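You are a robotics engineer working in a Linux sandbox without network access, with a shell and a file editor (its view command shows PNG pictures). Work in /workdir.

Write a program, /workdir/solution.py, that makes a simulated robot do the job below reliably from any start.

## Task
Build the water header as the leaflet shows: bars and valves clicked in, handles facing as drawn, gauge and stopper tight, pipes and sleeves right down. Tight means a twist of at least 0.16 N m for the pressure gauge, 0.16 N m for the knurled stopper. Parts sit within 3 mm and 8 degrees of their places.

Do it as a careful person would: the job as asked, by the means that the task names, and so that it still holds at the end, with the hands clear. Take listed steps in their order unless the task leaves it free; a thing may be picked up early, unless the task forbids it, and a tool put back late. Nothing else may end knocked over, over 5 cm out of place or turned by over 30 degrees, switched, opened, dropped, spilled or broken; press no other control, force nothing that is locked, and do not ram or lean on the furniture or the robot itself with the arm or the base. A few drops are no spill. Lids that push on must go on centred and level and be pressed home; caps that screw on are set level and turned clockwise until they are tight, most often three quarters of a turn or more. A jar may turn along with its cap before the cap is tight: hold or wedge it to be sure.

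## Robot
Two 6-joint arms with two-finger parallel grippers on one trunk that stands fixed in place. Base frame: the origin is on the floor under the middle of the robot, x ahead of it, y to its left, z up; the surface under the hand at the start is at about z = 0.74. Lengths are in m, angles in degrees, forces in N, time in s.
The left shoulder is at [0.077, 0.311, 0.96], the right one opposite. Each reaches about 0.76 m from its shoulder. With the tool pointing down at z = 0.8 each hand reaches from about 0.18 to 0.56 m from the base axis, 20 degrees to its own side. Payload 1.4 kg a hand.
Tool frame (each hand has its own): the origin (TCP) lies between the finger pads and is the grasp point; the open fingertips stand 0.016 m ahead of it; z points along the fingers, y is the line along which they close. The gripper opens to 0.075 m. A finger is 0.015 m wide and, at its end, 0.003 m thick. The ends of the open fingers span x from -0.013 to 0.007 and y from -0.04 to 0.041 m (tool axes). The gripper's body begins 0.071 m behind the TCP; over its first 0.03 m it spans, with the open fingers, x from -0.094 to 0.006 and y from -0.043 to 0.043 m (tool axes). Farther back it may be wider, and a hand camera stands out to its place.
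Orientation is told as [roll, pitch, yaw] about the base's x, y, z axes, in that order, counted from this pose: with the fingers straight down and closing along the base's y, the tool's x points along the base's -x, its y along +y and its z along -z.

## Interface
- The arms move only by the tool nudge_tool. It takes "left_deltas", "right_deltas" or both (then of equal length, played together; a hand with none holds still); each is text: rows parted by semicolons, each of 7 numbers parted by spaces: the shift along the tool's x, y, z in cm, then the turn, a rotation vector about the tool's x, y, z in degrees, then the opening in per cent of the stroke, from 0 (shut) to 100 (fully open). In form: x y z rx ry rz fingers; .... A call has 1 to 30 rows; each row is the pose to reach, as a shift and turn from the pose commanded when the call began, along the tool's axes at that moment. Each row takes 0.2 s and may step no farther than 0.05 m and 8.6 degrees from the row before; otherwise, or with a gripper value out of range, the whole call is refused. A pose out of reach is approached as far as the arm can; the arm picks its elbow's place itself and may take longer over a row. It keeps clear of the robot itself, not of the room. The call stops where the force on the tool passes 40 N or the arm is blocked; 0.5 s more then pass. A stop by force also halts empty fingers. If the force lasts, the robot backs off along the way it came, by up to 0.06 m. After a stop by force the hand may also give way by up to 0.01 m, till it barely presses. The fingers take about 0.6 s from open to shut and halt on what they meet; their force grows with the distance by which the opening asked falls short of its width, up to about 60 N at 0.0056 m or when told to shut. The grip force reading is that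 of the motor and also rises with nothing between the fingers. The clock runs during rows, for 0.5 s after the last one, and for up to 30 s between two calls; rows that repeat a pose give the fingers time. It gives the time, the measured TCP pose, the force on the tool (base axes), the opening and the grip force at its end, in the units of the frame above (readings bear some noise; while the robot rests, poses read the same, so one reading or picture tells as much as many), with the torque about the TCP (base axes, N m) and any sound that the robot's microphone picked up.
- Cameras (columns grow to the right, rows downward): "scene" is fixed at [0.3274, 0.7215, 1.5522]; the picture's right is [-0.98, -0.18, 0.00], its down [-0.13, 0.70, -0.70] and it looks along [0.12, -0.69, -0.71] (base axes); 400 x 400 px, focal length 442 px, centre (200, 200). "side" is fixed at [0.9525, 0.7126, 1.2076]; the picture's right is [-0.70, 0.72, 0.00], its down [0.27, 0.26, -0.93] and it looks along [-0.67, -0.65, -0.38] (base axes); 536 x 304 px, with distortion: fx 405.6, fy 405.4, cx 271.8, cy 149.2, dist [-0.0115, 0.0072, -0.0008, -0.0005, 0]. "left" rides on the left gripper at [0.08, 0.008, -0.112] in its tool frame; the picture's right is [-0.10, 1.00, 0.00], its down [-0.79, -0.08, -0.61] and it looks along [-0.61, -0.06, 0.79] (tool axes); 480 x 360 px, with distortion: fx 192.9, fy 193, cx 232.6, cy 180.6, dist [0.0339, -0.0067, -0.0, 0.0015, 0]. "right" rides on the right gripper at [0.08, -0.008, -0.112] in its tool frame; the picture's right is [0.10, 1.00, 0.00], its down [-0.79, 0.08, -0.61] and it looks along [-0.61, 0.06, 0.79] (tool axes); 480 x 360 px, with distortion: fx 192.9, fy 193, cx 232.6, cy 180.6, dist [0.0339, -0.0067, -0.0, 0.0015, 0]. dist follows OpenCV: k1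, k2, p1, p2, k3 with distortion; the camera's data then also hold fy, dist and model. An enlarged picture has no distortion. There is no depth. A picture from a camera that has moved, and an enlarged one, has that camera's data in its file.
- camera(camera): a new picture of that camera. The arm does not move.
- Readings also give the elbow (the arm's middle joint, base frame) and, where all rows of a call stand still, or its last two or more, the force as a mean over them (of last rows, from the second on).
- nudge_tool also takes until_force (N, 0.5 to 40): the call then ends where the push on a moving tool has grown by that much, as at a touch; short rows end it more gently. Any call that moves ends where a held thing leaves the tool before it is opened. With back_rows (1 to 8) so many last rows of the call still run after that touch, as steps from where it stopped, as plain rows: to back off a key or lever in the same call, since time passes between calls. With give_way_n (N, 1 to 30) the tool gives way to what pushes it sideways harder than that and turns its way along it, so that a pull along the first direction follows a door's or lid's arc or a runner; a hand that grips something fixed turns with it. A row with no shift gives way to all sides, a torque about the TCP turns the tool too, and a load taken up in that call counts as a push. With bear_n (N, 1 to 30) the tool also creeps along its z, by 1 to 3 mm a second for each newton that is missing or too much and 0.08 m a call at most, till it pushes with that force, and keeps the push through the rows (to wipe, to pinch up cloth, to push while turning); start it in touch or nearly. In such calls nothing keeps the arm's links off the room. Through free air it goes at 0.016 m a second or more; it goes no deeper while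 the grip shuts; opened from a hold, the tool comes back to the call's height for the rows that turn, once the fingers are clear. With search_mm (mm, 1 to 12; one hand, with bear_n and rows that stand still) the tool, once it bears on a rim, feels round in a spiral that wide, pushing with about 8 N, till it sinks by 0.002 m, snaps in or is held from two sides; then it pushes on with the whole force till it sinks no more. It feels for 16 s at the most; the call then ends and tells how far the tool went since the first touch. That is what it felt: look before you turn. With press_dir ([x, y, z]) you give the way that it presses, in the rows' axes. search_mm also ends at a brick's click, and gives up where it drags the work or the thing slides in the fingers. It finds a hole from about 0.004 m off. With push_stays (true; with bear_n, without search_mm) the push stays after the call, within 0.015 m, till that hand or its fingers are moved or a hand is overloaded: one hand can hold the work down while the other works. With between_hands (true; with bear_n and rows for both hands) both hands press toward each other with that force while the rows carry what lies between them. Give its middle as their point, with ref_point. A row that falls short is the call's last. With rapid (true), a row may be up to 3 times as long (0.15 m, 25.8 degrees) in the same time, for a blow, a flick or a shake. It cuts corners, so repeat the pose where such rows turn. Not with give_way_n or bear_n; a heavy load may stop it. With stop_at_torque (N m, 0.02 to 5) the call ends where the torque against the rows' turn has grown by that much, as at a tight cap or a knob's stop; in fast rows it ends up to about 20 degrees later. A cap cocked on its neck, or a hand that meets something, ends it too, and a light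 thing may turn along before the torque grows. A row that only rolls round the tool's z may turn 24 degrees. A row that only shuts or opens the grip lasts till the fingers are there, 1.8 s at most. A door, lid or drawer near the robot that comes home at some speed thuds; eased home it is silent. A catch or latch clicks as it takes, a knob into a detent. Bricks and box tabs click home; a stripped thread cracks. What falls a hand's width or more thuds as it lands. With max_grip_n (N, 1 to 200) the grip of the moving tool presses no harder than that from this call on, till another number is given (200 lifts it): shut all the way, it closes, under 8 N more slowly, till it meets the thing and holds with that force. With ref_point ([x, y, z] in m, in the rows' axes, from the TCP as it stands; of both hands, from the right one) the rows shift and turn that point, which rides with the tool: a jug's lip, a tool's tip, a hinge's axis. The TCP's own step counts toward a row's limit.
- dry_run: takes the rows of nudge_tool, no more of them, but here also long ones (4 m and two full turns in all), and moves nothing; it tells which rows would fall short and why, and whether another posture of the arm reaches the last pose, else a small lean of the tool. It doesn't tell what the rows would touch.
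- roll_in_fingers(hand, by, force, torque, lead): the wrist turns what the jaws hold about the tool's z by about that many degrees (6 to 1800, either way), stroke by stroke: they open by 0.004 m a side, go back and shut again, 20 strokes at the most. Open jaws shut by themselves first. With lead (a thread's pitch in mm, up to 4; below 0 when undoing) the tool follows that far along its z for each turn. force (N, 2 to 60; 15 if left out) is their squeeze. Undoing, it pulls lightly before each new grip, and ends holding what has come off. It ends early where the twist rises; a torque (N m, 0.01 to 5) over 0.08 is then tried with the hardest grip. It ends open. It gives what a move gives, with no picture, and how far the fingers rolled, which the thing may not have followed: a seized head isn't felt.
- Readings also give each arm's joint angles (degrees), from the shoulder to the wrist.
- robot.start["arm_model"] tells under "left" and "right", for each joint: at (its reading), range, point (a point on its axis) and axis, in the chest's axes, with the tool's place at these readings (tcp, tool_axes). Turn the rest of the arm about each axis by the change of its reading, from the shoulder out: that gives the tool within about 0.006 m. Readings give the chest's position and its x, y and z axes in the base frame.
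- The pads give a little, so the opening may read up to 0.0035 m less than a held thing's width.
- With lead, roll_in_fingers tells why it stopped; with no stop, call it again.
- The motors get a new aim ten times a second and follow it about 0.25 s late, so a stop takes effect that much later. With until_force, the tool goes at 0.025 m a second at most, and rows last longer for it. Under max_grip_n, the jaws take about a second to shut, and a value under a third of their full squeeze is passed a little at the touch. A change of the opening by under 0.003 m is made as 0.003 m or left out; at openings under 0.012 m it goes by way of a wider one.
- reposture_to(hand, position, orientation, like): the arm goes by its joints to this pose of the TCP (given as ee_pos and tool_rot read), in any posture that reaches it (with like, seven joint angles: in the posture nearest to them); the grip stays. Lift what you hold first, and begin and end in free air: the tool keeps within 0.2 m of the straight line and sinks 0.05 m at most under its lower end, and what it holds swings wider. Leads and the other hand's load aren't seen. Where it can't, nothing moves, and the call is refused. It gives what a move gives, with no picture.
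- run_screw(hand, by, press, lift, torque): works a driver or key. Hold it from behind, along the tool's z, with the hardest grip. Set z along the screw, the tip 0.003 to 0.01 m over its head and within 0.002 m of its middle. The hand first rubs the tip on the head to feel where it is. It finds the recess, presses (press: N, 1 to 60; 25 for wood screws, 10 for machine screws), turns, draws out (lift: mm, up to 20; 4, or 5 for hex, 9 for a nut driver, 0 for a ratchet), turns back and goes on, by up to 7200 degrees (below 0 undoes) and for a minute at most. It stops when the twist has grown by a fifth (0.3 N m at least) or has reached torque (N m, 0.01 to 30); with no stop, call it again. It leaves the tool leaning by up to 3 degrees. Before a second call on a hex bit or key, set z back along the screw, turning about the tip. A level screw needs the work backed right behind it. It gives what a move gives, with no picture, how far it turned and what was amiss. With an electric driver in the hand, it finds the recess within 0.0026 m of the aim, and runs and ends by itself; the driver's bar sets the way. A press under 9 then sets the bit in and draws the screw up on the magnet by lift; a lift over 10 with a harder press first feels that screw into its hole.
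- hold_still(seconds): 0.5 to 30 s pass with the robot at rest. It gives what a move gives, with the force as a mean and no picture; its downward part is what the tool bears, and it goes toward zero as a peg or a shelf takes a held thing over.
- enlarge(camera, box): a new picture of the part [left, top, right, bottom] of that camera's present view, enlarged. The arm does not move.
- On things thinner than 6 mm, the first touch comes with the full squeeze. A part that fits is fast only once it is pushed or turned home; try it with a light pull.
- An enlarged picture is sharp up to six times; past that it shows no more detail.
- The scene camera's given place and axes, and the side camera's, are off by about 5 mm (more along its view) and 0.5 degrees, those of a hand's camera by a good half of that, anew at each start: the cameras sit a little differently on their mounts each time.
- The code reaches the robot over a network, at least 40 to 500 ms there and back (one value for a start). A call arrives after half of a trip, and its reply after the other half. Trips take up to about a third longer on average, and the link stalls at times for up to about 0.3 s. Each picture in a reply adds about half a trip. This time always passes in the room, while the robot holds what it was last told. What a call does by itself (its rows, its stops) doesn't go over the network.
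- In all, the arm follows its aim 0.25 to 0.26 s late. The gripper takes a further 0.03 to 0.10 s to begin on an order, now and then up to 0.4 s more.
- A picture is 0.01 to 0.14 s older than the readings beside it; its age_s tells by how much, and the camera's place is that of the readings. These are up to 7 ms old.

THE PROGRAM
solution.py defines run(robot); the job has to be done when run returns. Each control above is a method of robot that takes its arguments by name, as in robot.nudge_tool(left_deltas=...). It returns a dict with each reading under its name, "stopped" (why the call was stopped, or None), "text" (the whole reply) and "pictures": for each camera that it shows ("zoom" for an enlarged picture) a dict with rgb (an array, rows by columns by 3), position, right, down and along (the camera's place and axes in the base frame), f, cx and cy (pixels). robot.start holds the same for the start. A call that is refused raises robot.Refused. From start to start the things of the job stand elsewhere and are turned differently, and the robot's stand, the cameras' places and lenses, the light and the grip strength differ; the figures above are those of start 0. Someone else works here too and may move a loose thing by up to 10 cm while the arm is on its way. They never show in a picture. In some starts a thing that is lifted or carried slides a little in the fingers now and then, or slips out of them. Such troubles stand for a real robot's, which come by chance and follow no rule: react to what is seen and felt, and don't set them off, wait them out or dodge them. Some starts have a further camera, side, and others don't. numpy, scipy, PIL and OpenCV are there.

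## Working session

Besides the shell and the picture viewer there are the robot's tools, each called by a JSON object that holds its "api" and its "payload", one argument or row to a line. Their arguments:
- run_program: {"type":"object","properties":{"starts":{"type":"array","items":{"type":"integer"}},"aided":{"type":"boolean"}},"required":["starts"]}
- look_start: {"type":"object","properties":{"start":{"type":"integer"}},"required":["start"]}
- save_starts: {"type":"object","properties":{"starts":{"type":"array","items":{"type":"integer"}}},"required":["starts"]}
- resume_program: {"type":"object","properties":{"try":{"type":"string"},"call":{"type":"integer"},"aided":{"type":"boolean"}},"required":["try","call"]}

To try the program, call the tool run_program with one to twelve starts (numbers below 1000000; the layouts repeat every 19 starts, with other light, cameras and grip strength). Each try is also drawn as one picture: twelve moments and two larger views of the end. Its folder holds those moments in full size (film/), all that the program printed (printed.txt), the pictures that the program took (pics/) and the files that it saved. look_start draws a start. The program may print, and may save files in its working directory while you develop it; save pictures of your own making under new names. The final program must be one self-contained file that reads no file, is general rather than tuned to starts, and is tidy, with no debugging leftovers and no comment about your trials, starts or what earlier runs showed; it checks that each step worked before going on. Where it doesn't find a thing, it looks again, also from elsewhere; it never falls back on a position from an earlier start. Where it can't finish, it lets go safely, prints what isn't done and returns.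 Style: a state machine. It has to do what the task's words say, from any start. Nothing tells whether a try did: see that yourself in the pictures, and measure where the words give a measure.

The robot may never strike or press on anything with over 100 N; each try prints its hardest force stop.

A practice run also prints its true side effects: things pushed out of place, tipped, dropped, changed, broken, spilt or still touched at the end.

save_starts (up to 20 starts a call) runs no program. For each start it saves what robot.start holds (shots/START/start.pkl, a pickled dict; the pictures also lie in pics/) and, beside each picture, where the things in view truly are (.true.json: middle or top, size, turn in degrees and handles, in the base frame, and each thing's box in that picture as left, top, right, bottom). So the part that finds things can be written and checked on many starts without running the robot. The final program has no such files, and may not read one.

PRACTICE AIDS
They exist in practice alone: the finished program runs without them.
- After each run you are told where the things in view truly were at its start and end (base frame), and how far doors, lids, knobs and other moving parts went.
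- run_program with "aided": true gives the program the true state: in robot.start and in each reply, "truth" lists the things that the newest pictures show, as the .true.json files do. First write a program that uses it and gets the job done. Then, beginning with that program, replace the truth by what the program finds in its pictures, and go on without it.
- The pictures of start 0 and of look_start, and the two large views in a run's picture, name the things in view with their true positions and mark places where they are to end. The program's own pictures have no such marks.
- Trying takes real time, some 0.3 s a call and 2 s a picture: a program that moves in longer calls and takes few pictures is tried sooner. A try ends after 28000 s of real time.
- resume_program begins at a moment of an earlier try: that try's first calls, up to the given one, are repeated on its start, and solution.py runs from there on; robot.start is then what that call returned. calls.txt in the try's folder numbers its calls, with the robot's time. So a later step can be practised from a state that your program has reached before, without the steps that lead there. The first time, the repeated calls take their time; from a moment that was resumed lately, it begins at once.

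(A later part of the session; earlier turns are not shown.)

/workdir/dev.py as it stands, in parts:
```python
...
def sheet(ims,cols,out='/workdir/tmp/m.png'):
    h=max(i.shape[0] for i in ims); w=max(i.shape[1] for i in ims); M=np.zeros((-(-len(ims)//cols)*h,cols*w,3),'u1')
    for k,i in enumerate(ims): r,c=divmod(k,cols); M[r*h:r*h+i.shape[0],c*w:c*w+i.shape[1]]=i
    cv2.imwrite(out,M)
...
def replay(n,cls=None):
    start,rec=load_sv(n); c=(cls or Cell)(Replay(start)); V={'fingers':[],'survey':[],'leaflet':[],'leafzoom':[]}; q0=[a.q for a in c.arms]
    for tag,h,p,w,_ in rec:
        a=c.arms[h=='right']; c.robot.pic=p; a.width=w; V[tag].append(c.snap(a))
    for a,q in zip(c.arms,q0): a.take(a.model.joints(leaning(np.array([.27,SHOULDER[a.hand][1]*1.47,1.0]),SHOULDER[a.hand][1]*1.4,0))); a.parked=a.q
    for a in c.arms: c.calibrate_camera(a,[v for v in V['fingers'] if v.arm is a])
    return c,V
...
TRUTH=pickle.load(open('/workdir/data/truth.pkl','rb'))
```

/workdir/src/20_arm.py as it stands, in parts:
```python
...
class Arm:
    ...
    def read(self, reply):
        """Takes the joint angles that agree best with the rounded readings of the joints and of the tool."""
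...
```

```bash
cd /workdir; cat src/40_plan.py src/45_cell.py dev.py debug.py build.py L
```

```text
# ---------------------------------------------------------------- ways and grasps

def clearances(arm, frames, opening, scene, load=None):
    """For each tool frame, the least room between the arm and the scene (30 mm at most)."""
    out = [np.zeros(0)]
    for start in range(0, len(frames), 200):
        points, radii = arm.probes(frames[start:start + 200], opening, load)
        wide = radii > 10 * MM
        out.append(np.minimum((scene.distance(points[:, wide], 0.075) - radii[wide]).min(1),
                              (scene.distance(points[:, ~wide], 0.034) - radii[~wide]).min(1)))
    return np.minimum(np.concatenate(out), 0.03)


class Router:
    """Finds a path of joint readings that keeps an arm and its load clear of a scene."""

    ROOM = 22 * MM

    def __init__(self, arm, scene):
        self.arm, self.scene, self.load = arm, scene, arm.load()
        self.opening = max(arm.width, arm.opening)

    def room(self, path):
        return clearances(self.arm, self.arm.model.frame(path), self.opening, self.scene, self.load)

    def raised(self, q, height):
        """The highest of a few poses straight above q that is within reach."""
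        frames = shifted(self.arm.model.frame(q), np.outer([1, 0.7, 0.4], height * Z))
        return next((p for p in self.arm.model.joints(frames) if slack(p) > 2 * DEG), q)

    def leg(self, a, b):
        frames = tool_frame(self.arm.hand, np.linspace(a, b, 9))
        steps = difference(frames[1:], frames[:-1])
        length = np.maximum(norm(steps[:, :3]), 0.3 * norm(steps[:, 3:])).sum()
        return np.linspace(a, b, int(length / 0.011) + 2)[1:]

    def candidates(self, start, goal):
        yield []
        for first, second in ((0.04, 0.04), (0.09, 0.04), (0.04, 0.09), (0.1, 0.1), (0.17, 0.17)):
            yield [self.raised(start, first), self.raised(goal, second)]
        for i in range(40):
            ends = [self.raised(q, RNG.uniform(0.02, 0.12)) for q in (start, goal)]
            middle = np.mean(ends, 0) - np.array([0, 15, 0, 0, 0, 0]) * DEG + RNG.normal(size=6) * (8 + i / 2) * DEG
            if slack(middle) > 3 * DEG:
                yield [ends[0], middle, ends[1]]

    def route(self, start, goal):
        ends = self.room(np.array([start, goal]))
        best, least = None, 12 * MM
        for stops in self.candidates(start, goal):
            stops = [start] + stops + [goal]
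            path = np.vstack([self.leg(a, b) for a, b in zip(stops, stops[1:])])
            index = np.arange(len(path))
            needed = np.minimum(self.ROOM, np.minimum(ends[0] + 2 * MM * index, ends[1] + 2 * MM * index[::-1]) - MM)
            room = self.room(path)
            lack = (needed - room).max()
            if lack < least and (room > np.minimum(needed, 8 * MM) - 2 * MM).all():
                best, least = self.thinned(path, room), lack
            if least <= 0:
                break
        return best

    @staticmethod
    def thinned(path, room):
        """Fewer, longer rows where there is room; short ones near things and at the end."""
        chosen = [len(path) - 1]
        while chosen[-1] > 0:
            near = room[max(chosen[-1] - 6, 0):chosen[-1] + 4].min()
            chosen.append(max(chosen[-1] - int(np.clip(near / (7 * MM), 1, min(4, len(chosen)))), 0))
        return path[chosen[::-1]]


JAW_ROOM, BACK_OFF = 16 * MM, 35 * MM


def grasp_costs(arm, frame, grips, chosen, scene, lift):
    """What it costs to hold a part at a frame by each of the chosen grips; infinite where it can't be done."""
    costs, rows = np.full(len(grips.cost), np.inf), np.nonzero(chosen)[0]
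    tools = frame @ grips.frames[rows]
    backed = tools @ pose(-BACK_OFF * Z)
    free = np.min([slack(arm.model.joints(f)) for f in (tools, backed, shifted(tools, lift * Z))], 0)
    keep = (free > 4 * DEG) & (tools[:, 2, 2] < 0.3)
    for width in np.unique(grips.width[rows[keep]]):
        some = np.nonzero(keep & (grips.width[rows] == width))[0]
        room = clearances(arm, tools[some], width + JAW_ROOM, scene)
        some, room = some[room > 0], room[room > 0]
        room = np.minimum(room, clearances(arm, backed[some], width + JAW_ROOM, scene))
        cost = (np.clip(1 - room / (9 * MM), 0, 1) ** 2 * 4 + np.clip(1 - free[some] / (20 * DEG), 0, 1) ** 2 * 3
                + 0.8 * (1 + tools[some, 2, 2]) + 0.3 * abs(arm.model.joints(tools[some])[:, 4:]).sum(1))
        costs[rows[some]] = np.where(room > 0, cost, np.inf)
    return costs


# ---------------------------------------------------------------- moving and looking

class Setback(Exception):
    """A step went wrong in a way that a new attempt may mend."""


class Cell:
    """The robot's two arms, and what is known of the things round them."""

    def __init__(self, robot):
        self.robot = robot
        self.arms = [Arm(hand, robot.start) for hand in HANDS]
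        self.bench = Body("bench", BENCH_TOP, pose(BENCH_Z * Z))
        self.things = [self.bench, Body("trunk", TRUNK, pose())]
        self.stopped, self.text = None, ""

    def other(self, arm):
        return self.arms[arm is self.arms[0]]

    def obstacles(self, arm, without=(), with_other=True):
        bodies = [b for b in self.things if b is not arm.held and b not in without]
        return Scene(bodies + (self.other(arm).bodies if with_other else []))

    # ---- moving

    def call(self, control, **arguments):
        reply = getattr(self.robot, control)(**arguments)
        for arm in self.arms:
            arm.read(reply)
        self.stopped, self.text = reply["stopped"], reply["text"]

    def command(self, arm, poses, **options):
        """Plays commanded poses. After a stop, or a control that steers by itself, the arm's aim isn't known."""
        poses = arm.paced(poses)
        for start in range(0, len(poses), 30):
            part = poses[start:start + 30]
            self.call("nudge_tool", **{arm.hand + "_deltas": arm.rows(part)}, **options)
            arm.sent = part[-1]
            if self.stopped or "bear_n" in options:
                arm.sent, arm.astray = arm.reading, True
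            if self.stopped:
                return

    def strive(self, arm, aims, **options):
        """Plays aims for the joints."""
        self.command(arm, tool_frame(arm.hand, np.clip(aims, LOWEST - 2 * DEG * np.eye(6)[2], HIGHEST)), **options)

    def follow(self, arm, path, free=True, **options):
        """Moves along a path of joint readings; free tells that nothing is touched at its end."""
        aims, start = arm.aims(path), arm.q
        self.strive(arm, np.vstack([aims, aims[-1]]), **options)
        if free and not self.stopped:
            arm.learn_lag(aims[-1], start if len(path) < 4 else path[-4])

    def glide(self, arm, *frames, step=12 * MM, **options):
        """Moves the true hand in straight lines through frames."""
        path, last = [], arm.frame
        for frame in frames:
            gap = difference(frame, last)
            count = int(max(norm(gap[:3]), 0.2 * norm(gap[3:])) / step) + 1
            path.extend(blend(last, frame, np.arange(1, count + 1) / count))
            last = frame
        self.follow(arm, arm.model.joints(np.array(path)), **options)

    def tap(self, arm, step):
        """Moves sticking joints by small steps: a short pulse breaks each one loose."""
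        def pulse(angles):
            return TAP_GAIN * (np.maximum(angles, 0) / DEG) ** 0.75 * DEG

        way, start, rest = np.sign(step), arm.q, arm.rest()
        cells = (step > 0).astype(int), np.arange(6)
        peak = rest + way * (arm.sticking[cells] + pulse(abs(step)))
        rows = [peak, rest + step]
        if step[0]:
            peak[0] = rest[0] + step[0] + way[0] * arm.sticking[cells][0]
            rows[1:1] = [np.r_[peak[0], rows[1][1:]]] * 2
        self.strive(arm, np.array(rows))
        gone = way * (arm.q - start)
        lack = 0.4 * (pulse(abs(step)) - pulse(gone)) + 0.05 * DEG * (gone < 0.3 * abs(step))
        arm.sticking[cells] += abs(way) * np.clip(lack, -0.25 * DEG, 0.25 * DEG)
        slip = (arm.q - start) * (1 - abs(way)) * [0, 1, 1, 1, 0.5, 0.5]
        arm.lag -= np.clip(slip, -0.3 * DEG, 0.3 * DEG) * (abs(slip) > 0.1 * DEG)

    def steer(self, arm, spot, target, weights, tolerance, sinking=False, taps=8):
        """Taps until a frame that rides on the tool is at a target, or will land on it; tells if it is."""
        for left in range(taps, -1, -1):
            error, slope, _ = arm.miss(spot, target, sinking)
            if norm(error * weights) < tolerance or not left:
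                return norm(error * weights) < tolerance
            self.tap(arm, arm.correction(error * weights, slope * weights, (0, 3, 4, 5) + (() if sinking else (1,))))

    def swing(self, arm, angle, force=0.0):
        """Lowers or raises the hand by the shoulder alone, which leaves the other joints stuck where they are."""
        reach = max(abs(angle) + DRAG[1], arm.sticking[int(angle > 0), 1] + 0.9 * DEG)
        aim = arm.rest() + np.sign(angle) * reach * np.eye(6)[1]
        self.strive(arm, np.array([aim, aim]))

    def grip(self, arm, opening, force=200):
        arm.opening = opening
        self.command(arm, [arm.sent], max_grip_n=force)

    def regain_aim(self, arm):
        """Gives the arm an absolute aim where it stands."""
        angles = Rotation.from_matrix(arm.reading[:3, :3] @ DOWN).as_euler("xyz", degrees=True)
        aim = arm.reading
        self.call("reposture_to", hand=arm.hand, position=aim[:3, 3].tolist(), orientation=angles.tolist())
        arm.sent, arm.astray = aim, False

    def travel(self, arm, frame):
        """Moves the hand to a frame by a way that keeps clear of everything."""
        if arm.astray:
            self.regain_aim(arm)
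        path = Router(arm, self.obstacles(arm)).route(arm.q, arm.model.joints(frame))
        if path is None:
            raise Setback("no free way for the %s arm" % arm.hand)
        self.follow(arm, path)
        if self.stopped:
            raise Setback("the %s arm was stopped on its way" % arm.hand)

    # ---- looking

    def snap(self, arm, box=None):
        if box is None:
            picture = self.robot.camera(camera=arm.hand)["pictures"][arm.hand]
        else:
            picture = self.robot.enlarge(camera=arm.hand, box=box)["pictures"]["zoom"]
        view = View(picture, arm.palm)
        view.arm, view.width, view.q = arm, arm.width, joint_angles(arm.hand, view.frame @ inverse(CAMERA[arm.hand]))
        self.recall(view)
        bodies = arm.bodies[:3] + ([arm.held] if arm.held else []) + self.other(arm).bodies
        view.hiders = [points for body in bodies for points in body.corners()]
        view.told = view.frame
        return view

    @staticmethod
    def recall(view):
        """Thinks of an arm as standing where it stood for a view."""
        arm = view.arm
        arm.width = view.width
        arm.take(view.q)
        view.frame = arm.frame @ arm.camera
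        view.adapt(arm.tint)

    def fit(self, views, searches=1, wanted=None):
        """Fits the hands and the things to views, and keeps what is learnt."""
        before = [(arm.palm.middle, arm.frame) for arm in self.arms]
        for arm in self.arms:
            arm.model.loosen(0.3)
            arm.palm.cov = arm.model.doubt(arm.q)
        for view in views:
            view.frame = view.arm.frame @ view.arm.camera
        bodies = self.things + [body for arm in self.arms for body in arm.bodies]
        fit = Fit(views, bodies, self.things if wanted is None else wanted).run(searches).commit()
        for arm, (middle, frame) in zip(self.arms, before):
            if arm.palm in fit.slots:
                if arm.held:
                    arm.hold(arm.held)
                arm.model.learn(arm.q, np.r_[arm.palm.middle - middle, difference(arm.frame, frame)[3:]], arm.palm.cov)
                arm.arrange(arm.model.frame(arm.q))
        return fit

    def look(self, arm, points=None, searches=1):
        """Takes a picture with a hand's camera, and an enlarged one of some points."""
        view = self.snap(arm)
        self.fit([view], searches)
        box = None if points is None else view.box_round(points)
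        if box:
            self.fit([self.snap(arm, box)], 0)
        return view

    def calibrate_camera(self, arm, views):
        """Finds where the camera sits on the hand, from views of the fingers at several openings."""
        mount = Body("camera", CAMERA_BOX, CAMERA[arm.hand] @ pose(-CAMERA_BOX.middle), doubt(3, 4.5, 0.25, 0.25))
        for searches in (2, 0):
            for view in views:
                fingers = [Body("finger", FINGERS[side], pose(side * view.width / 2 * Y)) for side in (-1, 1)]
                view.mount, view.frame = mount, mount.frame @ pose(CAMERA_BOX.middle)
                Fit([view], fingers + [Body("palm", PALM, pose())]).run(searches).commit()
                mount.cov = mount.cov * 1.5
                searches = 0
        arm.camera = view.frame
        return min(finger.support for finger in fingers)


"""dev helpers: exec(open('/workdir/dev.py').read())"""
import glob, json, pickle, os, time, sys
for _f in sorted(glob.glob('/workdir/src/*.py')): exec(compile(open(_f).read(),_f,'exec'))
np.set_printoptions(precision=2,suppress=True,linewidth=170)
def load_pic(f):
    c=json.load(open(f[:-4]+'.json')); c['rgb']=cv2.imread(f)[...,::-1]; return c
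def draw(view,bodies,k=1,outline=None,text=''):
    im=cv2.resize(np.clip(view.rgb[...,::-1],0,255).astype('u1'),None,fx=k,fy=k,interpolation=cv2.INTER_CUBIC)
    o=outline or Outline(view,Scene(bodies),np.ones(len(bodies),bool))
    sh=getattr(o,'share',np.ones(len(o.points)))
    for p,s in zip((o.pixels+.5)*k-.5,sh):
        cv2.circle(im,(int(p[0]*16),int(p[1]*16)),10,(0,255,0) if s>.4 else (255,0,255),-1,cv2.LINE_AA,4)
    cv2.putText(im,text,(3,12),0,.42,(255,255,0))
    return im
def sheet(ims,cols,out='/workdir/tmp/m.png'):
    h=max(i.shape[0] for i in ims); w=max(i.shape[1] for i in ims); M=np.zeros((-(-len(ims)//cols)*h,cols*w,3),'u1')
    for k,i in enumerate(ims): r,c=divmod(k,cols); M[r*h:r*h+i.shape[0],c*w:c*w+i.shape[1]]=i
    cv2.imwrite(out,M)
def load_sv(n):
    start,rec=pickle.load(open('/workdir/data/sv/%d.pkl'%n,'rb'))
    for r in rec: r[2]['rgb']=cv2.imdecode(r[2]['rgb'],1)
    return start,rec
class Replay:
    def __init__(s,start): s.start=start; s.pic=None
    def camera(s,camera): return {'pictures':{camera:s.pic}}
def replay(n,cls=None):
    start,rec=load_sv(n); c=(cls or Cell)(Replay(start)); V={'fingers':[],'survey':[],'leaflet':[],'leafzoom':[]}; q0=[a.q for a in c.arms]
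    for tag,h,p,w,_ in rec:
        a=c.arms[h=='right']; c.robot.pic=p; a.width=w; V[tag].append(c.snap(a))
    for a,q in zip(c.arms,q0): a.take(a.model.joints(leaning(np.array([.27,SHOULDER[a.hand][1]*1.47,1.0]),SHOULDER[a.hand][1]*1.4,0))); a.parked=a.q
    for a in c.arms: c.calibrate_camera(a,[v for v in V['fingers'] if v.arm is a])
    return c,V
def yawed(x,y,z,a): return pose([x,y,z],turn(Z*a*DEG))
def shape_of(n):
    col=RED if('red' in n or 'hot' in n) else BLUE
    return PIPES[col] if 'pipe' in n else SLEEVE if 'sleeve' in n else BARS[col] if 'bar' in n else VALVES[col]
TRUTH=pickle.load(open('/workdir/data/truth.pkl','rb'))
# ---- development only
import pickle, time, os, traceback
np.set_printoptions(precision=2,suppress=True,linewidth=200)
class DBG: calls=0; t0=time.time(); fits=0; simt=0; pics=True; truth=None; file=None
def log(*a):
    if DBG.file is None: DBG.file=open('log.txt','a')
    print('[%d %.0fs r%.0f]'%(DBG.calls,DBG.simt,time.time()-DBG.t0),*a,file=DBG.file,flush=True)
def fmt(d): return '%s mm %s deg'%((d[:3]/MM).round(1),(d[3:]/DEG).round(1))
def desc(T):
    z=T[:3,2]; return 'at %s az %.0f tilt %.0f'%((T[:3,3]/MM).round(1),np.arctan2(z[1],z[0])/DEG,np.arccos(np.clip(-z[2],-1,1))/DEG)
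class Proxy:
    def __init__(s,r): s.r=r; s.start=r.start; s.Refused=r.Refused; DBG.truth=r.start.get('truth'); s.last=r.start
    def __getattr__(s,n):
        f=getattr(s.r,n)
        def g(**k):
            DBG.calls+=1
            r=f(**k); DBG.simt=r.get('time_s',DBG.simt)
            if 'truth' in r: DBG.truth=r['truth']
            if n not in('camera','enlarge'):
                s.last=r; h=k.get('hand') or ('left' if 'left_deltas' in k else 'right')
                extra=[l for l in r['text'].split('\n') if l and not l.startswith(('left_','right_','chest','time_s','truth','stops so far')) and 'joints allow' not in l]
                o={a:b for a,b in k.items() if 'deltas' not in a and a not in('position','orientation','hand')}
                if set(o)-{'max_grip_n'} or extra or DBG.verbose: log('   call',n,h,o,'F',r[h+'_ft_force'],'w',r[h+'_gripper_width'],'|',' / '.join(extra)[:500])
            return r
        return g
DBG.verbose=False
def draw(view,outline,k=1,text=''):
    im=cv2.resize(np.clip(view.rgb[...,::-1],0,255).astype('u1'),None,fx=k,fy=k,interpolation=cv2.INTER_CUBIC)
    for p,s in zip((outline.pixels+.5)*k-.5,getattr(outline,'share',np.ones(len(outline.points)))):
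        cv2.circle(im,(int(p[0]*16),int(p[1]*16)),10,(0,255,0) if s>.4 else (255,0,255),-1,cv2.LINE_AA,4)
    cv2.putText(im,text,(3,12),0,.42,(255,255,0)); return im
_fit=Cell.fit
def _dfit(self,views,*a,**k):
    T=[x.frame for x in self.arms]; t=time.time(); f=_fit(self,views,*a,**k); out=[]
    for i,(view,o) in enumerate(zip(views,f.outlines)):
        if DBG.pics:
            os.makedirs('fit',exist_ok=True); cv2.imwrite('fit/%04d_%d.jpg'%(DBG.calls,i),draw(view,o,1,''))
        out.append('%.2f/%d'%((o.share*o.length).sum()/(o.length.sum()+1e-9),len(o.points)))
    log('   fit',*[x.hand[0]+' '+fmt(difference(x.frame,t0))+(' held %.2f'%x.held.support if x.held else '') for x,t0 in zip(self.arms,T) if x.palm in f.slots],'sup',*out,'%.1fs'%(time.time()-t))
    return f
Cell.fit=_dfit
def _named():
    out={}
    for n,v in list(globals().items()):
        if isinstance(v,(Shape,type)) and not n.startswith('_'): out[n]=v
        elif isinstance(v,dict) and n.isupper(): out.update({(n,k):x for k,x in v.items() if isinstance(x,Shape) and not isinstance(k,Shape)})
        elif isinstance(v,list) and n.isupper(): out.update({(n,k):x for k,x in enumerate(v) if isinstance(x,Shape)})
    return out
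def checkpoint(obj,name):
    ids={id(v):k for k,v in _named().items()}
    class P(pickle.Pickler):
        def persistent_id(s,o): return 'robot' if isinstance(o,Proxy) else ids.get(id(o))
    os.makedirs('ck',exist_ok=True)
    P(open('ck/%04d_%s.pkl'%(DBG.calls,name),'wb')).dump((obj,DBG.calls)); log('checkpoint',name)
def restore(f,robot=None):
    names=_named()
    class U(pickle.Unpickler):
        def persistent_load(s,k): return robot if k=='robot' else names[k]
    obj,DBG.calls=U(open(f,'rb')).load(); return obj
_tap=Cell.tap
def _dtap(self,arm,step):
    q=arm.q; _tap(self,arm,step); log('   tap',step/DEG,'got',(arm.q-q)/DEG)
Cell.tap=_dtap
"""build.py [extra.py ...] -> solution.py = src/*.py (+ debug + extras)"""
import sys, glob
parts=[open(f).read().rstrip('\n') for f in sorted(glob.glob('/workdir/src/*.py'))]
if len(sys.argv)>1:
    parts.append(open('/workdir/debug.py').read())
    parts+=[open(f).read() for f in sys.argv[1:] if f!='-']
s='\n\n\n'.join(parts)+'\n'
compile(s,'solution.py','exec'); open('/workdir/solution.py','w').write(s); print(len(s.splitlines()),'lines')
#!/bin/bash
cut -c1-${2:-230} /workdir/runs/$1*/log.txt | grep -v "call .* {} F.*| *\(.* joints allow a turn[^/]*\)\?$" | sed 's/[a-z]* joints allow a turn.*\]//'
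```

```bash
cd /workdir; cat exp/e18.py exp/colour0.py exp/colour1.py exp/e14.py exp/s17.py exp/sk.py
```

```text
SURVEY=((.40,.10,1.00,-15,10),(.27,.13,1.0,-25,2),(.27,.36,1.0,0,2),(.40,.42,.97,-60,25),(.43,.44,1.0,8,10),(.54,.36,.98,5,25),(.42,.30,1.0,0,10),(.42,.17,.97,50,25),(.52,.12,.98,-20,25))
def run(robot):
    robot=Proxy(robot); c=Cell(robot); rec=[]
    def shot(arm,tag,box=None):
        p=robot.camera(camera=arm.hand)['pictures'][arm.hand] if box is None else robot.enlarge(camera=arm.hand,box=box)['pictures']['zoom']
        p=dict(p); p['rgb']=cv2.imencode('.png',np.asarray(p['rgb'],'u1'))[1]; rec.append((tag,arm.hand,p,arm.width,DBG.truth))
    for arm in c.arms:
        s=1 if arm.hand=='left' else -1
        for i,(x,y,z,a,t) in enumerate(SURVEY):
            c.travel(arm,leaning(np.array([x,s*y,z]),s*a*DEG,t*DEG))
            if i==0:
                for w in(.035,.075): c.grip(arm,w); shot(arm,'fingers',[130,100,340,258])
            shot(arm,'survey')
        if s==1:
            c.travel(arm,leaning(np.array([.50,.08,1.03]),0,55*DEG)); shot(arm,'leaflet'); shot(arm,'leafzoom',[110,0,370,195])
        c.travel(arm,leaning(np.array([.27,s*.44,1.0]),s*25*DEG,0))
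    start={k:v for k,v in robot.start.items() if k not in('pictures',)}
    pickle.dump((start,rec),open('rec.pkl','wb'))
exec(open('/workdir/dev.py').read())
out=[]; ims=[]
for n in range(19):
    c,V=replay(n); P=[]
    for t in TRUTH[n]:
        if t['tilt']==0:
            s=shape_of(t['name']); R=turn(Z*(t['yaw']+90)*DEG); P.append(Body(t['name'],s,pose(np.array(t['centre'])-R@s.middle,R)))
    v=[b for b in P if 'red handled' in b.name][0]; p=[b for b in P if 'pipe' in b.name][2]
    T=v.frame@pose([0,.05,0]); T[2,3]=.74; c.things+=[Body('tray',PARTS_TRAY,T,doubt(2,.01,.01,.5))]
    T=p.frame@pose([-.07,0,0]); T[2,3]=.74; c.things+=[Body('ptray',PIPE_TRAY,T,doubt(3,.01,.01,.5))]+P
    sup=[]
    for rep in range(2):
      for k in (6,4,2,0,3,7,5,1,8):
        for view in (V['survey'][k],V['survey'][9+k]):
            c.recall(view); f=c.fit([view],3 if rep==0 else 1); o=f.outlines[0]; view.arm.take(view.arm.parked)
            if rep:
                s=(o.share*o.length).sum()/(o.length.sum()+1e-9); sup.append(s)
                if k==6 and n<6: ims.append(draw(view,None,1,o))
                if s>.5 and k in(0,3,4,6,7):
                    c.recall(view); fr=view.frame; view.frame=f.views[0].frame
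                    sc=Scene(c.things+view.arm.bodies); px=np.stack(np.meshgrid(np.arange(480),np.arange(360)),-1).reshape(-1,2)[:480*260].astype(float)
                    d,sol,m,_=sc.cast(view.eye,view.rays(px)); hit=view.eye+view.rays(px)*d[:,None]; own=sc.owner[sol]
                    m=np.where((own>=len(c.things))|(own==1)|(sol<0),ANY,m); m=np.where((m==BENCH)&((hit[:,0]<.22)|(hit[:,0]>.42)|(hit[:,1]>0)|(hit[:,1]<-.45)),ANY,m)
                    m=np.where((m==WOOD)&(hit[:,1]>0),ANY,m).reshape(260,480).astype('u1'); ok=cv2.erode(m,np.ones((3,3)))==cv2.dilate(m,np.ones((3,3)))
                    F=colour_features(view.rgb[:260])
                    for mat in range(9):
                        x=F[ok&(m==mat)]
                        if len(x): x=x[RNG.integers(len(x),size=min(len(x),300))]; out.append(np.c_[x,np.tile([mat,n,view.arm.hand=='right',k],(len(x),1))])
                    view.arm.take(view.arm.parked)
    print(n,np.array(sup).round(2))
np.save('/workdir/data/col0.npy',np.vstack(out)); sheet(ims,4)
exec(open('/workdir/dev.py').read())
D=np.load('/workdir/data/col0.npy'); names='BENCH WOOD BRASS COPPER RED BLUE DARK PALE STEEL'.split()
for n in range(19):
    print(n,*[str(np.median(D[(D[:,4]==n)&(D[:,5]==h)&(D[:,3]==BENCH),:3],0)) for h in(0,1)],'wood',np.median(D[(D[:,4]==n)&(D[:,5]==1)&(D[:,3]==WOOD),:3],0),'brass',np.median(D[(D[:,4]==n)&(D[:,5]==1)&(D[:,3]==BRASS),:3],0),'cop',np.median(D[(D[:,4]==n)&(D[:,5]==1)&(D[:,3]==COPPER),:3],0))
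N=D.copy()
for n in range(19):
    for h in(0,1):
        m=(D[:,4]==n)&(D[:,5]==h); N[m,:3]-=np.median(D[m&(D[:,3]==BENCH),:3],0)
cols=[(90,130,170),(170,220,240),(0,220,255),(0,110,255),(0,0,255),(255,80,0),(120,120,120),(255,255,255),(0,255,0)]
im=np.zeros((700,1500,3),'u1')
for r in N[RNG.permutation(len(N))[:60000]]:
    im[int(np.clip(400-r[1]*230,0,699)),int(np.clip(330+r[0]*300,0,699))]=cols[int(r[3])]
    im[int(np.clip(400-r[1]*230,0,699)),int(np.clip(1250+r[2]*230,700,1499))]=cols[int(r[3])]
cv2.imwrite('/workdir/tmp/m.png',im)
def run(robot):
    robot=Proxy(robot); DBG.pics=False
    c=restore('/workdir/runs/022_start17/ck/0232_sleevehover.pkl',robot); L,R=c.arms
    for a in c.arms: a.sticking=np.array([STICKING]*2); a.model.state[21]=.07*DEG
    s=L.held; p=named(c,'red pipe stub')[1]; mouth=p.frame@pose([0,0,.08]); zoom=carry(mouth,np.vstack([np.eye(3),-np.eye(3)])*.025)
    out=unit((s.middle-SHOULDER['left'])*[1,1,0]); side=np.cross(Z,out); B=np.array([out,side,Z]); W=np.array([1,1,1,.005,.005,.002]); R0=s.frame[:3,:3]
    def e(): return B@(s.frame[:3,3]-carry(p.frame,[0,0,.08]))/MM
    def entry():
        F=p.frame@pose([0,0,.08]); return pose(F[:3,3],turn_onto(R0[:,2],F[:3,2])@R0)
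    def m(): return B@-L.miss(inverse(L.grasp),entry(),True)[0][:3]/MM
    def see(n):
        before=m(); p.cov=p.cov+doubt(.1,.01,.1,.01); stereo(c,L,R,zoom); log('SEE',n,'pred',before[:2],'land',m()[:2],'now',e(),'tilt %.1f'%(angle_between(s.frame[:3,2],p.frame[:3,2])/DEG),'q1 %.2f'%(L.q[0]/DEG))
    for k in range(7):
        c.glide(L,shifted(L.frame,.03*Z),step=.007); c.glide(L,shifted(entry(),[.003,.003,.03])@L.grasp); c.glide(L,shifted(entry(),[0,0,.011])@L.grasp,step=.006); see('hover')
        for i in range(7):
            if e()[2]<3: c.swing(L,-.6*DEG); see('raised')
            if c.steer(L,inverse(L.grasp),entry(),W,.00028,True,0): break
            c.steer(L,inverse(L.grasp),entry(),W,.00025,True,4); see('lined')
        c.swing(L,L.miss(inverse(L.grasp),shifted(entry(),-.008*Z),True)[2]); see('DROPPED')
import json
def yawed(x,y,z,a): return pose([x,y,z],turn(Z*a*DEG))
def truth_frame(shape,c,yaw):
    R=turn(Z*(yaw+90)*DEG); return pose(np.array(c)-R@shape.middle,R)
def scene17():
    B=[Body('board',BOARD,yawed(.5504,.0845,.74,0))]
    T=yawed(.4665,-.231,.74,-1.4); B.append(Body('tray',PARTS_TRAY,T,doubt(1,.01,.01,.5)))
    B.append(Body('ptray',PIPE_TRAY,yawed(.4678,.4263,.74,7.5),doubt(3,.01,.01,1)))
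    for t in json.load(open('/workdir/shots/17/pics/000_scene.true.json'))['things']:
        n=t['name']; col=RED if('red' in n or 'hot' in n) else BLUE
        s=PIPES[col] if 'pipe' in n else SLEEVE if 'sleeve' in n else BARS[col] if 'bar' in n else VALVES[col]
        F=truth_frame(s,t['centre'],t['yaw'])
        if 'cold' in n: R=F[:3,:3]@turn(Y*-90*DEG); F=pose(np.array(t['centre'])-R@s.middle,R)
        B.append(Body(n,s,F,doubt(.5,.1,.1,.5)))
    B.append(Body('gauge',GAUGE,T@pose([.075,.05,.006]),doubt(2,1,1,1))); B.append(Body('stopper',STOPPER,T@pose([.075,-.05,.006]),doubt(2,1,1,1)))
    return B
def named(c,n): return [b for b in c.things if b.name==n]
def radial(h,p,tilt,d=0):
    return leaning(np.array(p,float),np.arctan2(p[1]-SHOULDER[h][1],p[0]-SHOULDER[h][0])+d*DEG,tilt*DEG)
def setup(robot):
    c=Cell(robot); c.things+=scene17()
    for arm in c.arms:
        s=1 if arm.hand=='left' else -1
        c.travel(arm,radial(arm.hand,[.42,s*.25,.97],15))
        V=[]
        for w in(.075,.035):
            c.grip(arm,w); v=c.snap(arm,[130,100,340,258]); V.append((v,arm.width))
        log('camera',c.calibrate_camera(arm,V),fmt(difference(arm.camera,CAMERA[arm.hand])))
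        c.grip(arm,.075); c.look(arm,None,3)
        for p,t,d in(([.52,s*.12+.03,.92],35,15),([.52,s*.3+.03,.92],30,-25)):
            c.travel(arm,radial(arm.hand,p,t,d)); c.look(arm)
        c.travel(arm,radial(arm.hand,[.3,s*.42,1.0],10))
    return c
def gripat(centre,az,tilt,depth,axes=np.eye(3)):
    return pose(np.array(centre)*MM,axes)@leaning(np.zeros(3),az*DEG,tilt*DEG)@pose(np.array([4-depth/4,0,-depth])*MM)
def around(b,r=.02): return b.middle+np.vstack([np.eye(3),-np.eye(3)])*r
def approach(c,arm,target,back,tol=(2,2),tries=3):
    bias=np.zeros(6)
    for i in range(tries):
        path=arm.model.joints(blend(arm.frame,target,np.array([.25,.5,.7,.85,.95,1])))
        c.follow(arm,path+bias*np.array([.3,.6,1,1,1,1])[:,None]); e=difference(arm.frame,target)
        log('approach',fmt(e),'dq',(arm.q-path[-1])/DEG)
        if norm(e[:2])<tol[0]*MM and abs(e[2])<tol[1]*MM: break
        if i<tries-1: bias+=.8*(path[-1]-arm.q); c.glide(arm,back)
def pick(c,arm,part,G,width,force=200,lift=.04,room=.018):
    c.grip(arm,width+room)
    c.travel(arm,part.frame@G@pose(-.035*Z))
    part.cov=part.cov+doubt(1,.5,.5,1)
    c.look(arm,around(part,min(part.shape.size,.05)))
    T=part.frame@G; approach(c,arm,T,T@pose(-.03*Z))
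    c.grip(arm,0,force); c.command(arm,[arm.sent]*2); log('gripped',arm.width,fmt(difference(arm.frame,T)))
    arm.hold(part); part.cov=doubt(1.5,1.5,2,2)
    c.glide(arm,shifted(arm.frame,lift*Z)); c.look(arm,around(part,min(part.shape.size,.05)))
    log('grasp vs plan',fmt(difference(arm.grasp,G)),'F',arm.force)
def err(arm,goal): return fmt(difference(arm.held.frame,goal))
def push(c,arm,point,forces,goal=None):
    for F in forces:
        q=arm.q+arm.strain(arm.q,-F*Z,carry(inverse(arm.frame),point)); T=tool_frame(arm.hand,q)
        c.command(arm,list(blend(arm.sent,T,np.array([.35,.7,1,1,1]))))
        log('push',F,'F',arm.force,desc(arm.frame),err(arm,goal) if goal is not None else '',c.stopped)
        if c.stopped or 'heard' in c.text: break
def relax(c,arm): c.command(arm,list(blend(arm.sent,arm.reading,np.array([.35,.7,1,1]))))
def lags(arm): return (joint_angles(arm.hand,arm.sent)-arm.q-arm.droop(arm.q))/DEG
GAIN=np.array([1.0,1,.8,1.0,1.4,1.4])
def rest(arm): return arm.q+arm.lag.mean(0)+arm.droop(arm.q)
def tap(c,arm,dq):
    if not hasattr(arm,'thr'): arm.thr=np.array([[.6,2.5,1.5,1.6,1.4,1.4]]*2)*DEG
    side=(dq>0).astype(int); J=np.arange(6); q=arm.q; s=np.sign(dq)
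    base=rest(arm); c.strive(arm,np.array([base+s*(arm.thr[side,J]+GAIN*abs(dq)),base+dq]))
    got=arm.q-q
    arm.thr[side,J]+=abs(s)*np.clip(.7*GAIN*(abs(dq)-s*got)+.15*DEG*(s*got<.3*abs(dq)),-.4*DEG,.35*DEG)
    log('   tap',dq/DEG,'got',got/DEG)
def landing(arm,entry,W):
    """joint changes that put the held part at entry"""
    G=inverse(arm.grasp); free=[0,1,3,4,5]; q=arm.q.copy()
    for it in range(3):
        F=arm.model.frame(q)@G; J=(difference(arm.model.frame(q+1e-5*np.eye(6))@G,F)/1e-5)[free]*W
        q[free]+=np.linalg.solve(J@J.T+np.diag(np.array([.004,0,.004,.008,.008])**2),J@(difference(entry,F)*W)-np.array([.004,0,.004,.008,.008])**2*(q-arm.q)[free])
    p=arm.q.copy()
    for it in range(3):
        F=arm.model.frame(p)@G; p[1]+=(entry-F)[2,3]/((arm.model.frame(p+1e-5*np.eye(6)[1])@G-F)[2,3]/1e-5)
    return q-arm.q,difference(arm.model.frame(p)@G,entry),p
def line_up(c,arm,entry,W,tol,n=10):
    for i in range(n):
        dq,e,p=landing(arm,entry,W); log('line',fmt(e),'height %.1f'%((arm.held.frame-entry)[2,3]/MM))
        if norm(e[:2])+W[5]*abs(e[5])<tol: return True
        dq[1]=0; dq[abs(dq)<np.array([.03,0,0,.06,.12,.15])*DEG]=0
        tap(c,arm,np.clip(dq,-1.2*DEG,1.2*DEG))
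def drop(c,arm,entry,W,depth):
    dq,e,p=landing(arm,shifted(entry,-depth*Z),W); base=rest(arm); d=np.eye(6)[1]*(p-arm.q)
    lag=np.eye(6)[1]*(arm.lag[1]-arm.lag[0])/2
    c.strive(arm,np.array([base+lag+d*s for s in(.25,.5,.75,1,1)])); log('dropped',err(arm,entry),arm.force,lags(arm))
def shove(arm,F,point):
    out=unit((point-SHOULDER[arm.hand])*[1,1,0]); P=carry(inverse(arm.frame),point)
    for r in np.arange(0,.7,.05):
        dq=arm.strain(arm.q,F*(r*out-Z),P)
        if abs(dq[3:]).max()<7*DEG: break
    return dq
def push(c,arm,point,forces,goal=None,part=None):
    for F in forces:
        T=tool_frame(arm.hand,arm.q+shove(arm,F,point))
        c.command(arm,list(blend(arm.sent,T,np.array([.5,1,1,1]))))
        log('push',F,'F',arm.force,desc(arm.frame),err(arm,goal) if goal is not None else '',c.stopped)
        if c.stopped or 'heard' in c.text: break
def truth(n): return [t for t in DBG.truth if t['name']==n]

def settle(c,arm,T,tol=(1.2,1.2),n=6):
    W=np.array([1,1,1,.02,.02,.02]); lam=np.array([.004,.004,.05,.004,.012,.012])**2
    for i in range(n):
        e=difference(T,arm.frame); log('settle',fmt(-e))
        if norm(e[:2])<tol[0]*MM and abs(e[2])<tol[1]*MM: return
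        J=difference(arm.model.frame(arm.q+1e-5*np.eye(6)),arm.frame)/1e-5*W
        dq=np.linalg.solve(J@J.T+np.diag(lam),J@(e*W)); dq[abs(dq)<np.array([.03,.06,.3,.1,.2,.3])*DEG]=0
        tap(c,arm,np.clip(dq,-1.2*DEG,1.2*DEG))
def pick(c,arm,part,G,width,force=200,lift=.04,room=.018,weight=.4):
    c.grip(arm,width+room)
    c.travel(arm,part.frame@G@pose(-.035*Z))
    part.cov=part.cov+doubt(1,.1,.1,1)
    c.look(arm,around(part,min(part.shape.size,.05)))
    T=part.frame@G; c.glide(arm,shifted(T,.001*Z),step=.008); settle(c,arm,T)
    c.grip(arm,0,force); c.command(arm,[arm.sent]); log('gripped',arm.width,fmt(difference(arm.frame,T)))
    arm.hold(part); part.cov=doubt(1,.7,1.5,1.5); arm.weight=weight
    c.glide(arm,shifted(arm.frame,lift*Z)); c.look(arm,around(part,min(part.shape.size,.05)))
    log('grasp vs plan',fmt(difference(arm.grasp,G)),'F',arm.force)
def release(c,arm,back=.04):
    c.grip(arm,arm.width+.014); arm.let_go(); c.glide(arm,arm.frame@pose(-back*Z))
def watch_pose(c,arm,point,eye0,n=3000):
    az=RNG.uniform(-np.pi,np.pi,n); tilt=RNG.uniform(35,88,n)*DEG; d=RNG.uniform(.17,.36,n)
    T=leaning(np.zeros(3),az,tilt)@pose(np.zeros(3),turn(np.outer(RNG.normal(size=n)*30*DEG,Z)))
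    ray=T[:,:3,:3]@unit(np.array([-.25,0,1])); T[:,:3,3]=point-ray*d[:,None]-T[:,:3,:3]@arm.camera[:3,3]
    q=arm.model.joints(T); cross=abs(np.cross(ray,unit((point-eye0)*[1,1,0]))[:,2])
    cost=np.where(slack(q)>8*DEG,d/.15+3*(1-cross)+.3*abs(q[:,4:]).sum(1),np.inf); best=np.argsort(cost)[:150]; best=best[np.isfinite(cost[best])]
    sc=c.obstacles(arm); room=clearances(arm,T[best],.075,sc)
    for i in best[room>.025]:
        eye=point-ray[i]*d[i]; depth=sc.cast(eye,unit(point+np.array([[0,0,.005],[0,0,-.005],[0,0,0]])-eye))[0]
        if depth.min()>d[i]-.02: log('watch',desc(T[i]),'d',d[i],'cross',cross[i]); return T[i]
def stereo(c,L,R,zoom,loose):
    views=[]
    for a in(L,R):
        v=c.snap(a); views+=[v,c.snap(a,v.box_round(zoom))]
    for a in c.arms: a.palm.cov=a.model.doubt(a.q)+doubt(1,1,.2,.2)
    for b in loose: b.cov=doubt(1.5,1,1.5,1.5)
    F=Fit(views,c.things+L.bodies[:3]+R.bodies[:3],c.things).run(1,3)
    for v,o in zip(views,F.outlines): DBG.fits+=1; cv2.imwrite('st%d.jpg'%DBG.fits,draw(v,o))

def upgrade(c):
    for a in c.arms:
        m=a.model; k=np.r_[0:21,27:39]; n=Calibration(a.hand); n.state[k]=m.state; n.cov[np.ix_(k,k)]=m.cov; a.model=n
        if hasattr(a,'thr'): del a.thr
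def stereo(c,L,R,zoom,wide=False):
    views=[]
    for a in(L,R):
        if wide: v=c.snap(a); views.append(v); a.lens=v
        a.lens.frame=a.frame@a.camera; views.append(c.snap(a,a.lens.box_round(zoom)))
    c.fit(views,int(wide))
def insert(c,L,R,part,base,mouth,name,tol=.0004,off=np.zeros(3)):
    W=np.array([1,1,1,.025,.025,.0])
    def entry():
        F=base.frame@mouth; return shifted(pose(F[:3,3],turn_onto(part.frame[:3,2],F[:3,2])@part.frame[:3,:3]),off)
    zoom=carry(base.frame@mouth,np.vstack([np.eye(3),-np.eye(3)])*.025)
    c.travel(L,shifted(base.frame@mouth,.03*Z)@L.grasp); c.look(L)
    c.travel(R,watch_pose(c,R,zoom.mean(0),(L.frame@L.camera)[:3,3])); c.look(R)
    c.glide(L,shifted(entry(),[.002,0,.008])@L.grasp,step=.007)
    part.cov=part.cov+doubt(1.5,.7,1.5,.1); base.cov=base.cov+doubt(1,.5,1.5,.5)
    stereo(c,L,R,zoom,True); checkpoint(c,name+'hover')
    for i in range(4):
        line_up(c,L,entry(),W,tol); stereo(c,L,R,zoom); e=landing(L,entry(),W)[1]; log('check',fmt(e))
        if norm(e[:2])<tol*1.3: break
    checkpoint(c,name+'lined')
    drop(c,L,entry(),W,.007); stereo(c,L,R,zoom); log('seen',err(L,entry())); checkpoint(c,name+'dropped')
```

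```bash
cd /workdir; cat > tmp/a.py <<'E'
exec(open('/workdir/dev.py').read())
n=int(sys.argv[1])
t=time.time(); c,V=replay(n); print(time.time()-t)
ims=[np.clip(v.rgb[::-1,::-1,::-1],0,255).astype('u1') for v in V['survey']+V['leaflet']+V['leafzoom']]
sheet(ims,5)
for t in TRUTH[n]: print(t)
E
python tmp/a.py 3
```

```text
0.23598647117614746
{'name': 'blue pipe stub', 'centre': [0.546, 0.499, 0.796], 'size': [0.016, 0.016, 0.08], 'yaw': -79.0, 'tilt': 0, 'foot_top_z': [0.756, 0.836]}
{'name': 'copper sleeve', 'centre': [0.368, -0.386, 0.764], 'size': [0.02, 0.02, 0.016], 'yaw': -99.0, 'tilt': 0, 'foot_top_z': [0.756, 0.772]}
{'name': 'blue pipe stub', 'centre': [0.556, 0.45, 0.796], 'size': [0.016, 0.016, 0.08], 'yaw': -79.0, 'tilt': 0, 'foot_top_z': [0.756, 0.836]}
{'name': 'copper sleeve', 'centre': [0.375, -0.336, 0.764], 'size': [0.02, 0.02, 0.016], 'yaw': -99.0, 'tilt': 0, 'foot_top_z': [0.756, 0.772]}
{'name': 'blue pipe stub', 'centre': [0.565, 0.401, 0.796], 'size': [0.016, 0.016, 0.08], 'yaw': -79.0, 'tilt': 0, 'foot_top_z': [0.756, 0.836]}
{'name': 'copper sleeve', 'centre': [0.383, -0.287, 0.764], 'size': [0.02, 0.02, 0.016], 'yaw': -99.0, 'tilt': 0, 'foot_top_z': [0.756, 0.772]}
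{'name': 'red pipe stub', 'centre': [0.574, 0.352, 0.796], 'size': [0.016, 0.016, 0.08], 'yaw': -79.0, 'tilt': 0, 'foot_top_z': [0.756, 0.836]}
{'name': 'copper sleeve', 'centre': [0.4, -0.209, 0.764], 'size': [0.02, 0.02, 0.016], 'yaw': -91.0, 'tilt': 0, 'foot_top_z': [0.756, 0.772]}
{'name': 'red pipe stub', 'centre': [0.584, 0.303, 0.796], 'size': [0.016, 0.016, 0.08], 'yaw': -79.0, 'tilt': 0, 'foot_top_z': [0.756, 0.836]}
{'name': 'copper sleeve', 'centre': [0.495, -0.042, 0.76], 'size': [0.02, 0.02, 0.016], 'yaw': 164.0, 'tilt': 0, 'foot_top_z': [0.752, 0.768]}
{'name': 'cold water bar', 'centre': [0.369, 0.259, 0.76], 'size': [0.246, 0.028, 0.042], 'yaw': -65.0, 'tilt': 90, 'foot_top_z': [0.738, 0.783]}
{'name': 'blue handled valve', 'centre': [0.467, -0.199, 0.778], 'size': [0.029, 0.036, 0.068], 'yaw': -99.0, 'tilt': 0, 'foot_top_z': [0.744, 0.812]}
{'name': 'blue handled valve', 'centre': [0.459, -0.248, 0.778], 'size': [0.029, 0.036, 0.068], 'yaw': -99.0, 'tilt': 0, 'foot_top_z': [0.744, 0.812]}
{'name': 'blue handled valve', 'centre': [0.451, -0.297, 0.778], 'size': [0.029, 0.036, 0.068], 'yaw': -99.0, 'tilt': 0, 'foot_top_z': [0.744, 0.812]}
{'name': 'hot water bar', 'centre': [0.491, 0.388, 0.777], 'size': [0.196, 0.028, 0.042], 'yaw': -79.0, 'tilt': 0, 'foot_top_z': [0.756, 0.798]}
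{'name': 'red handled valve', 'centre': [0.443, -0.347, 0.778], 'size': [0.029, 0.036, 0.068], 'yaw': -99.0, 'tilt': 0, 'foot_top_z': [0.744, 0.812]}
```

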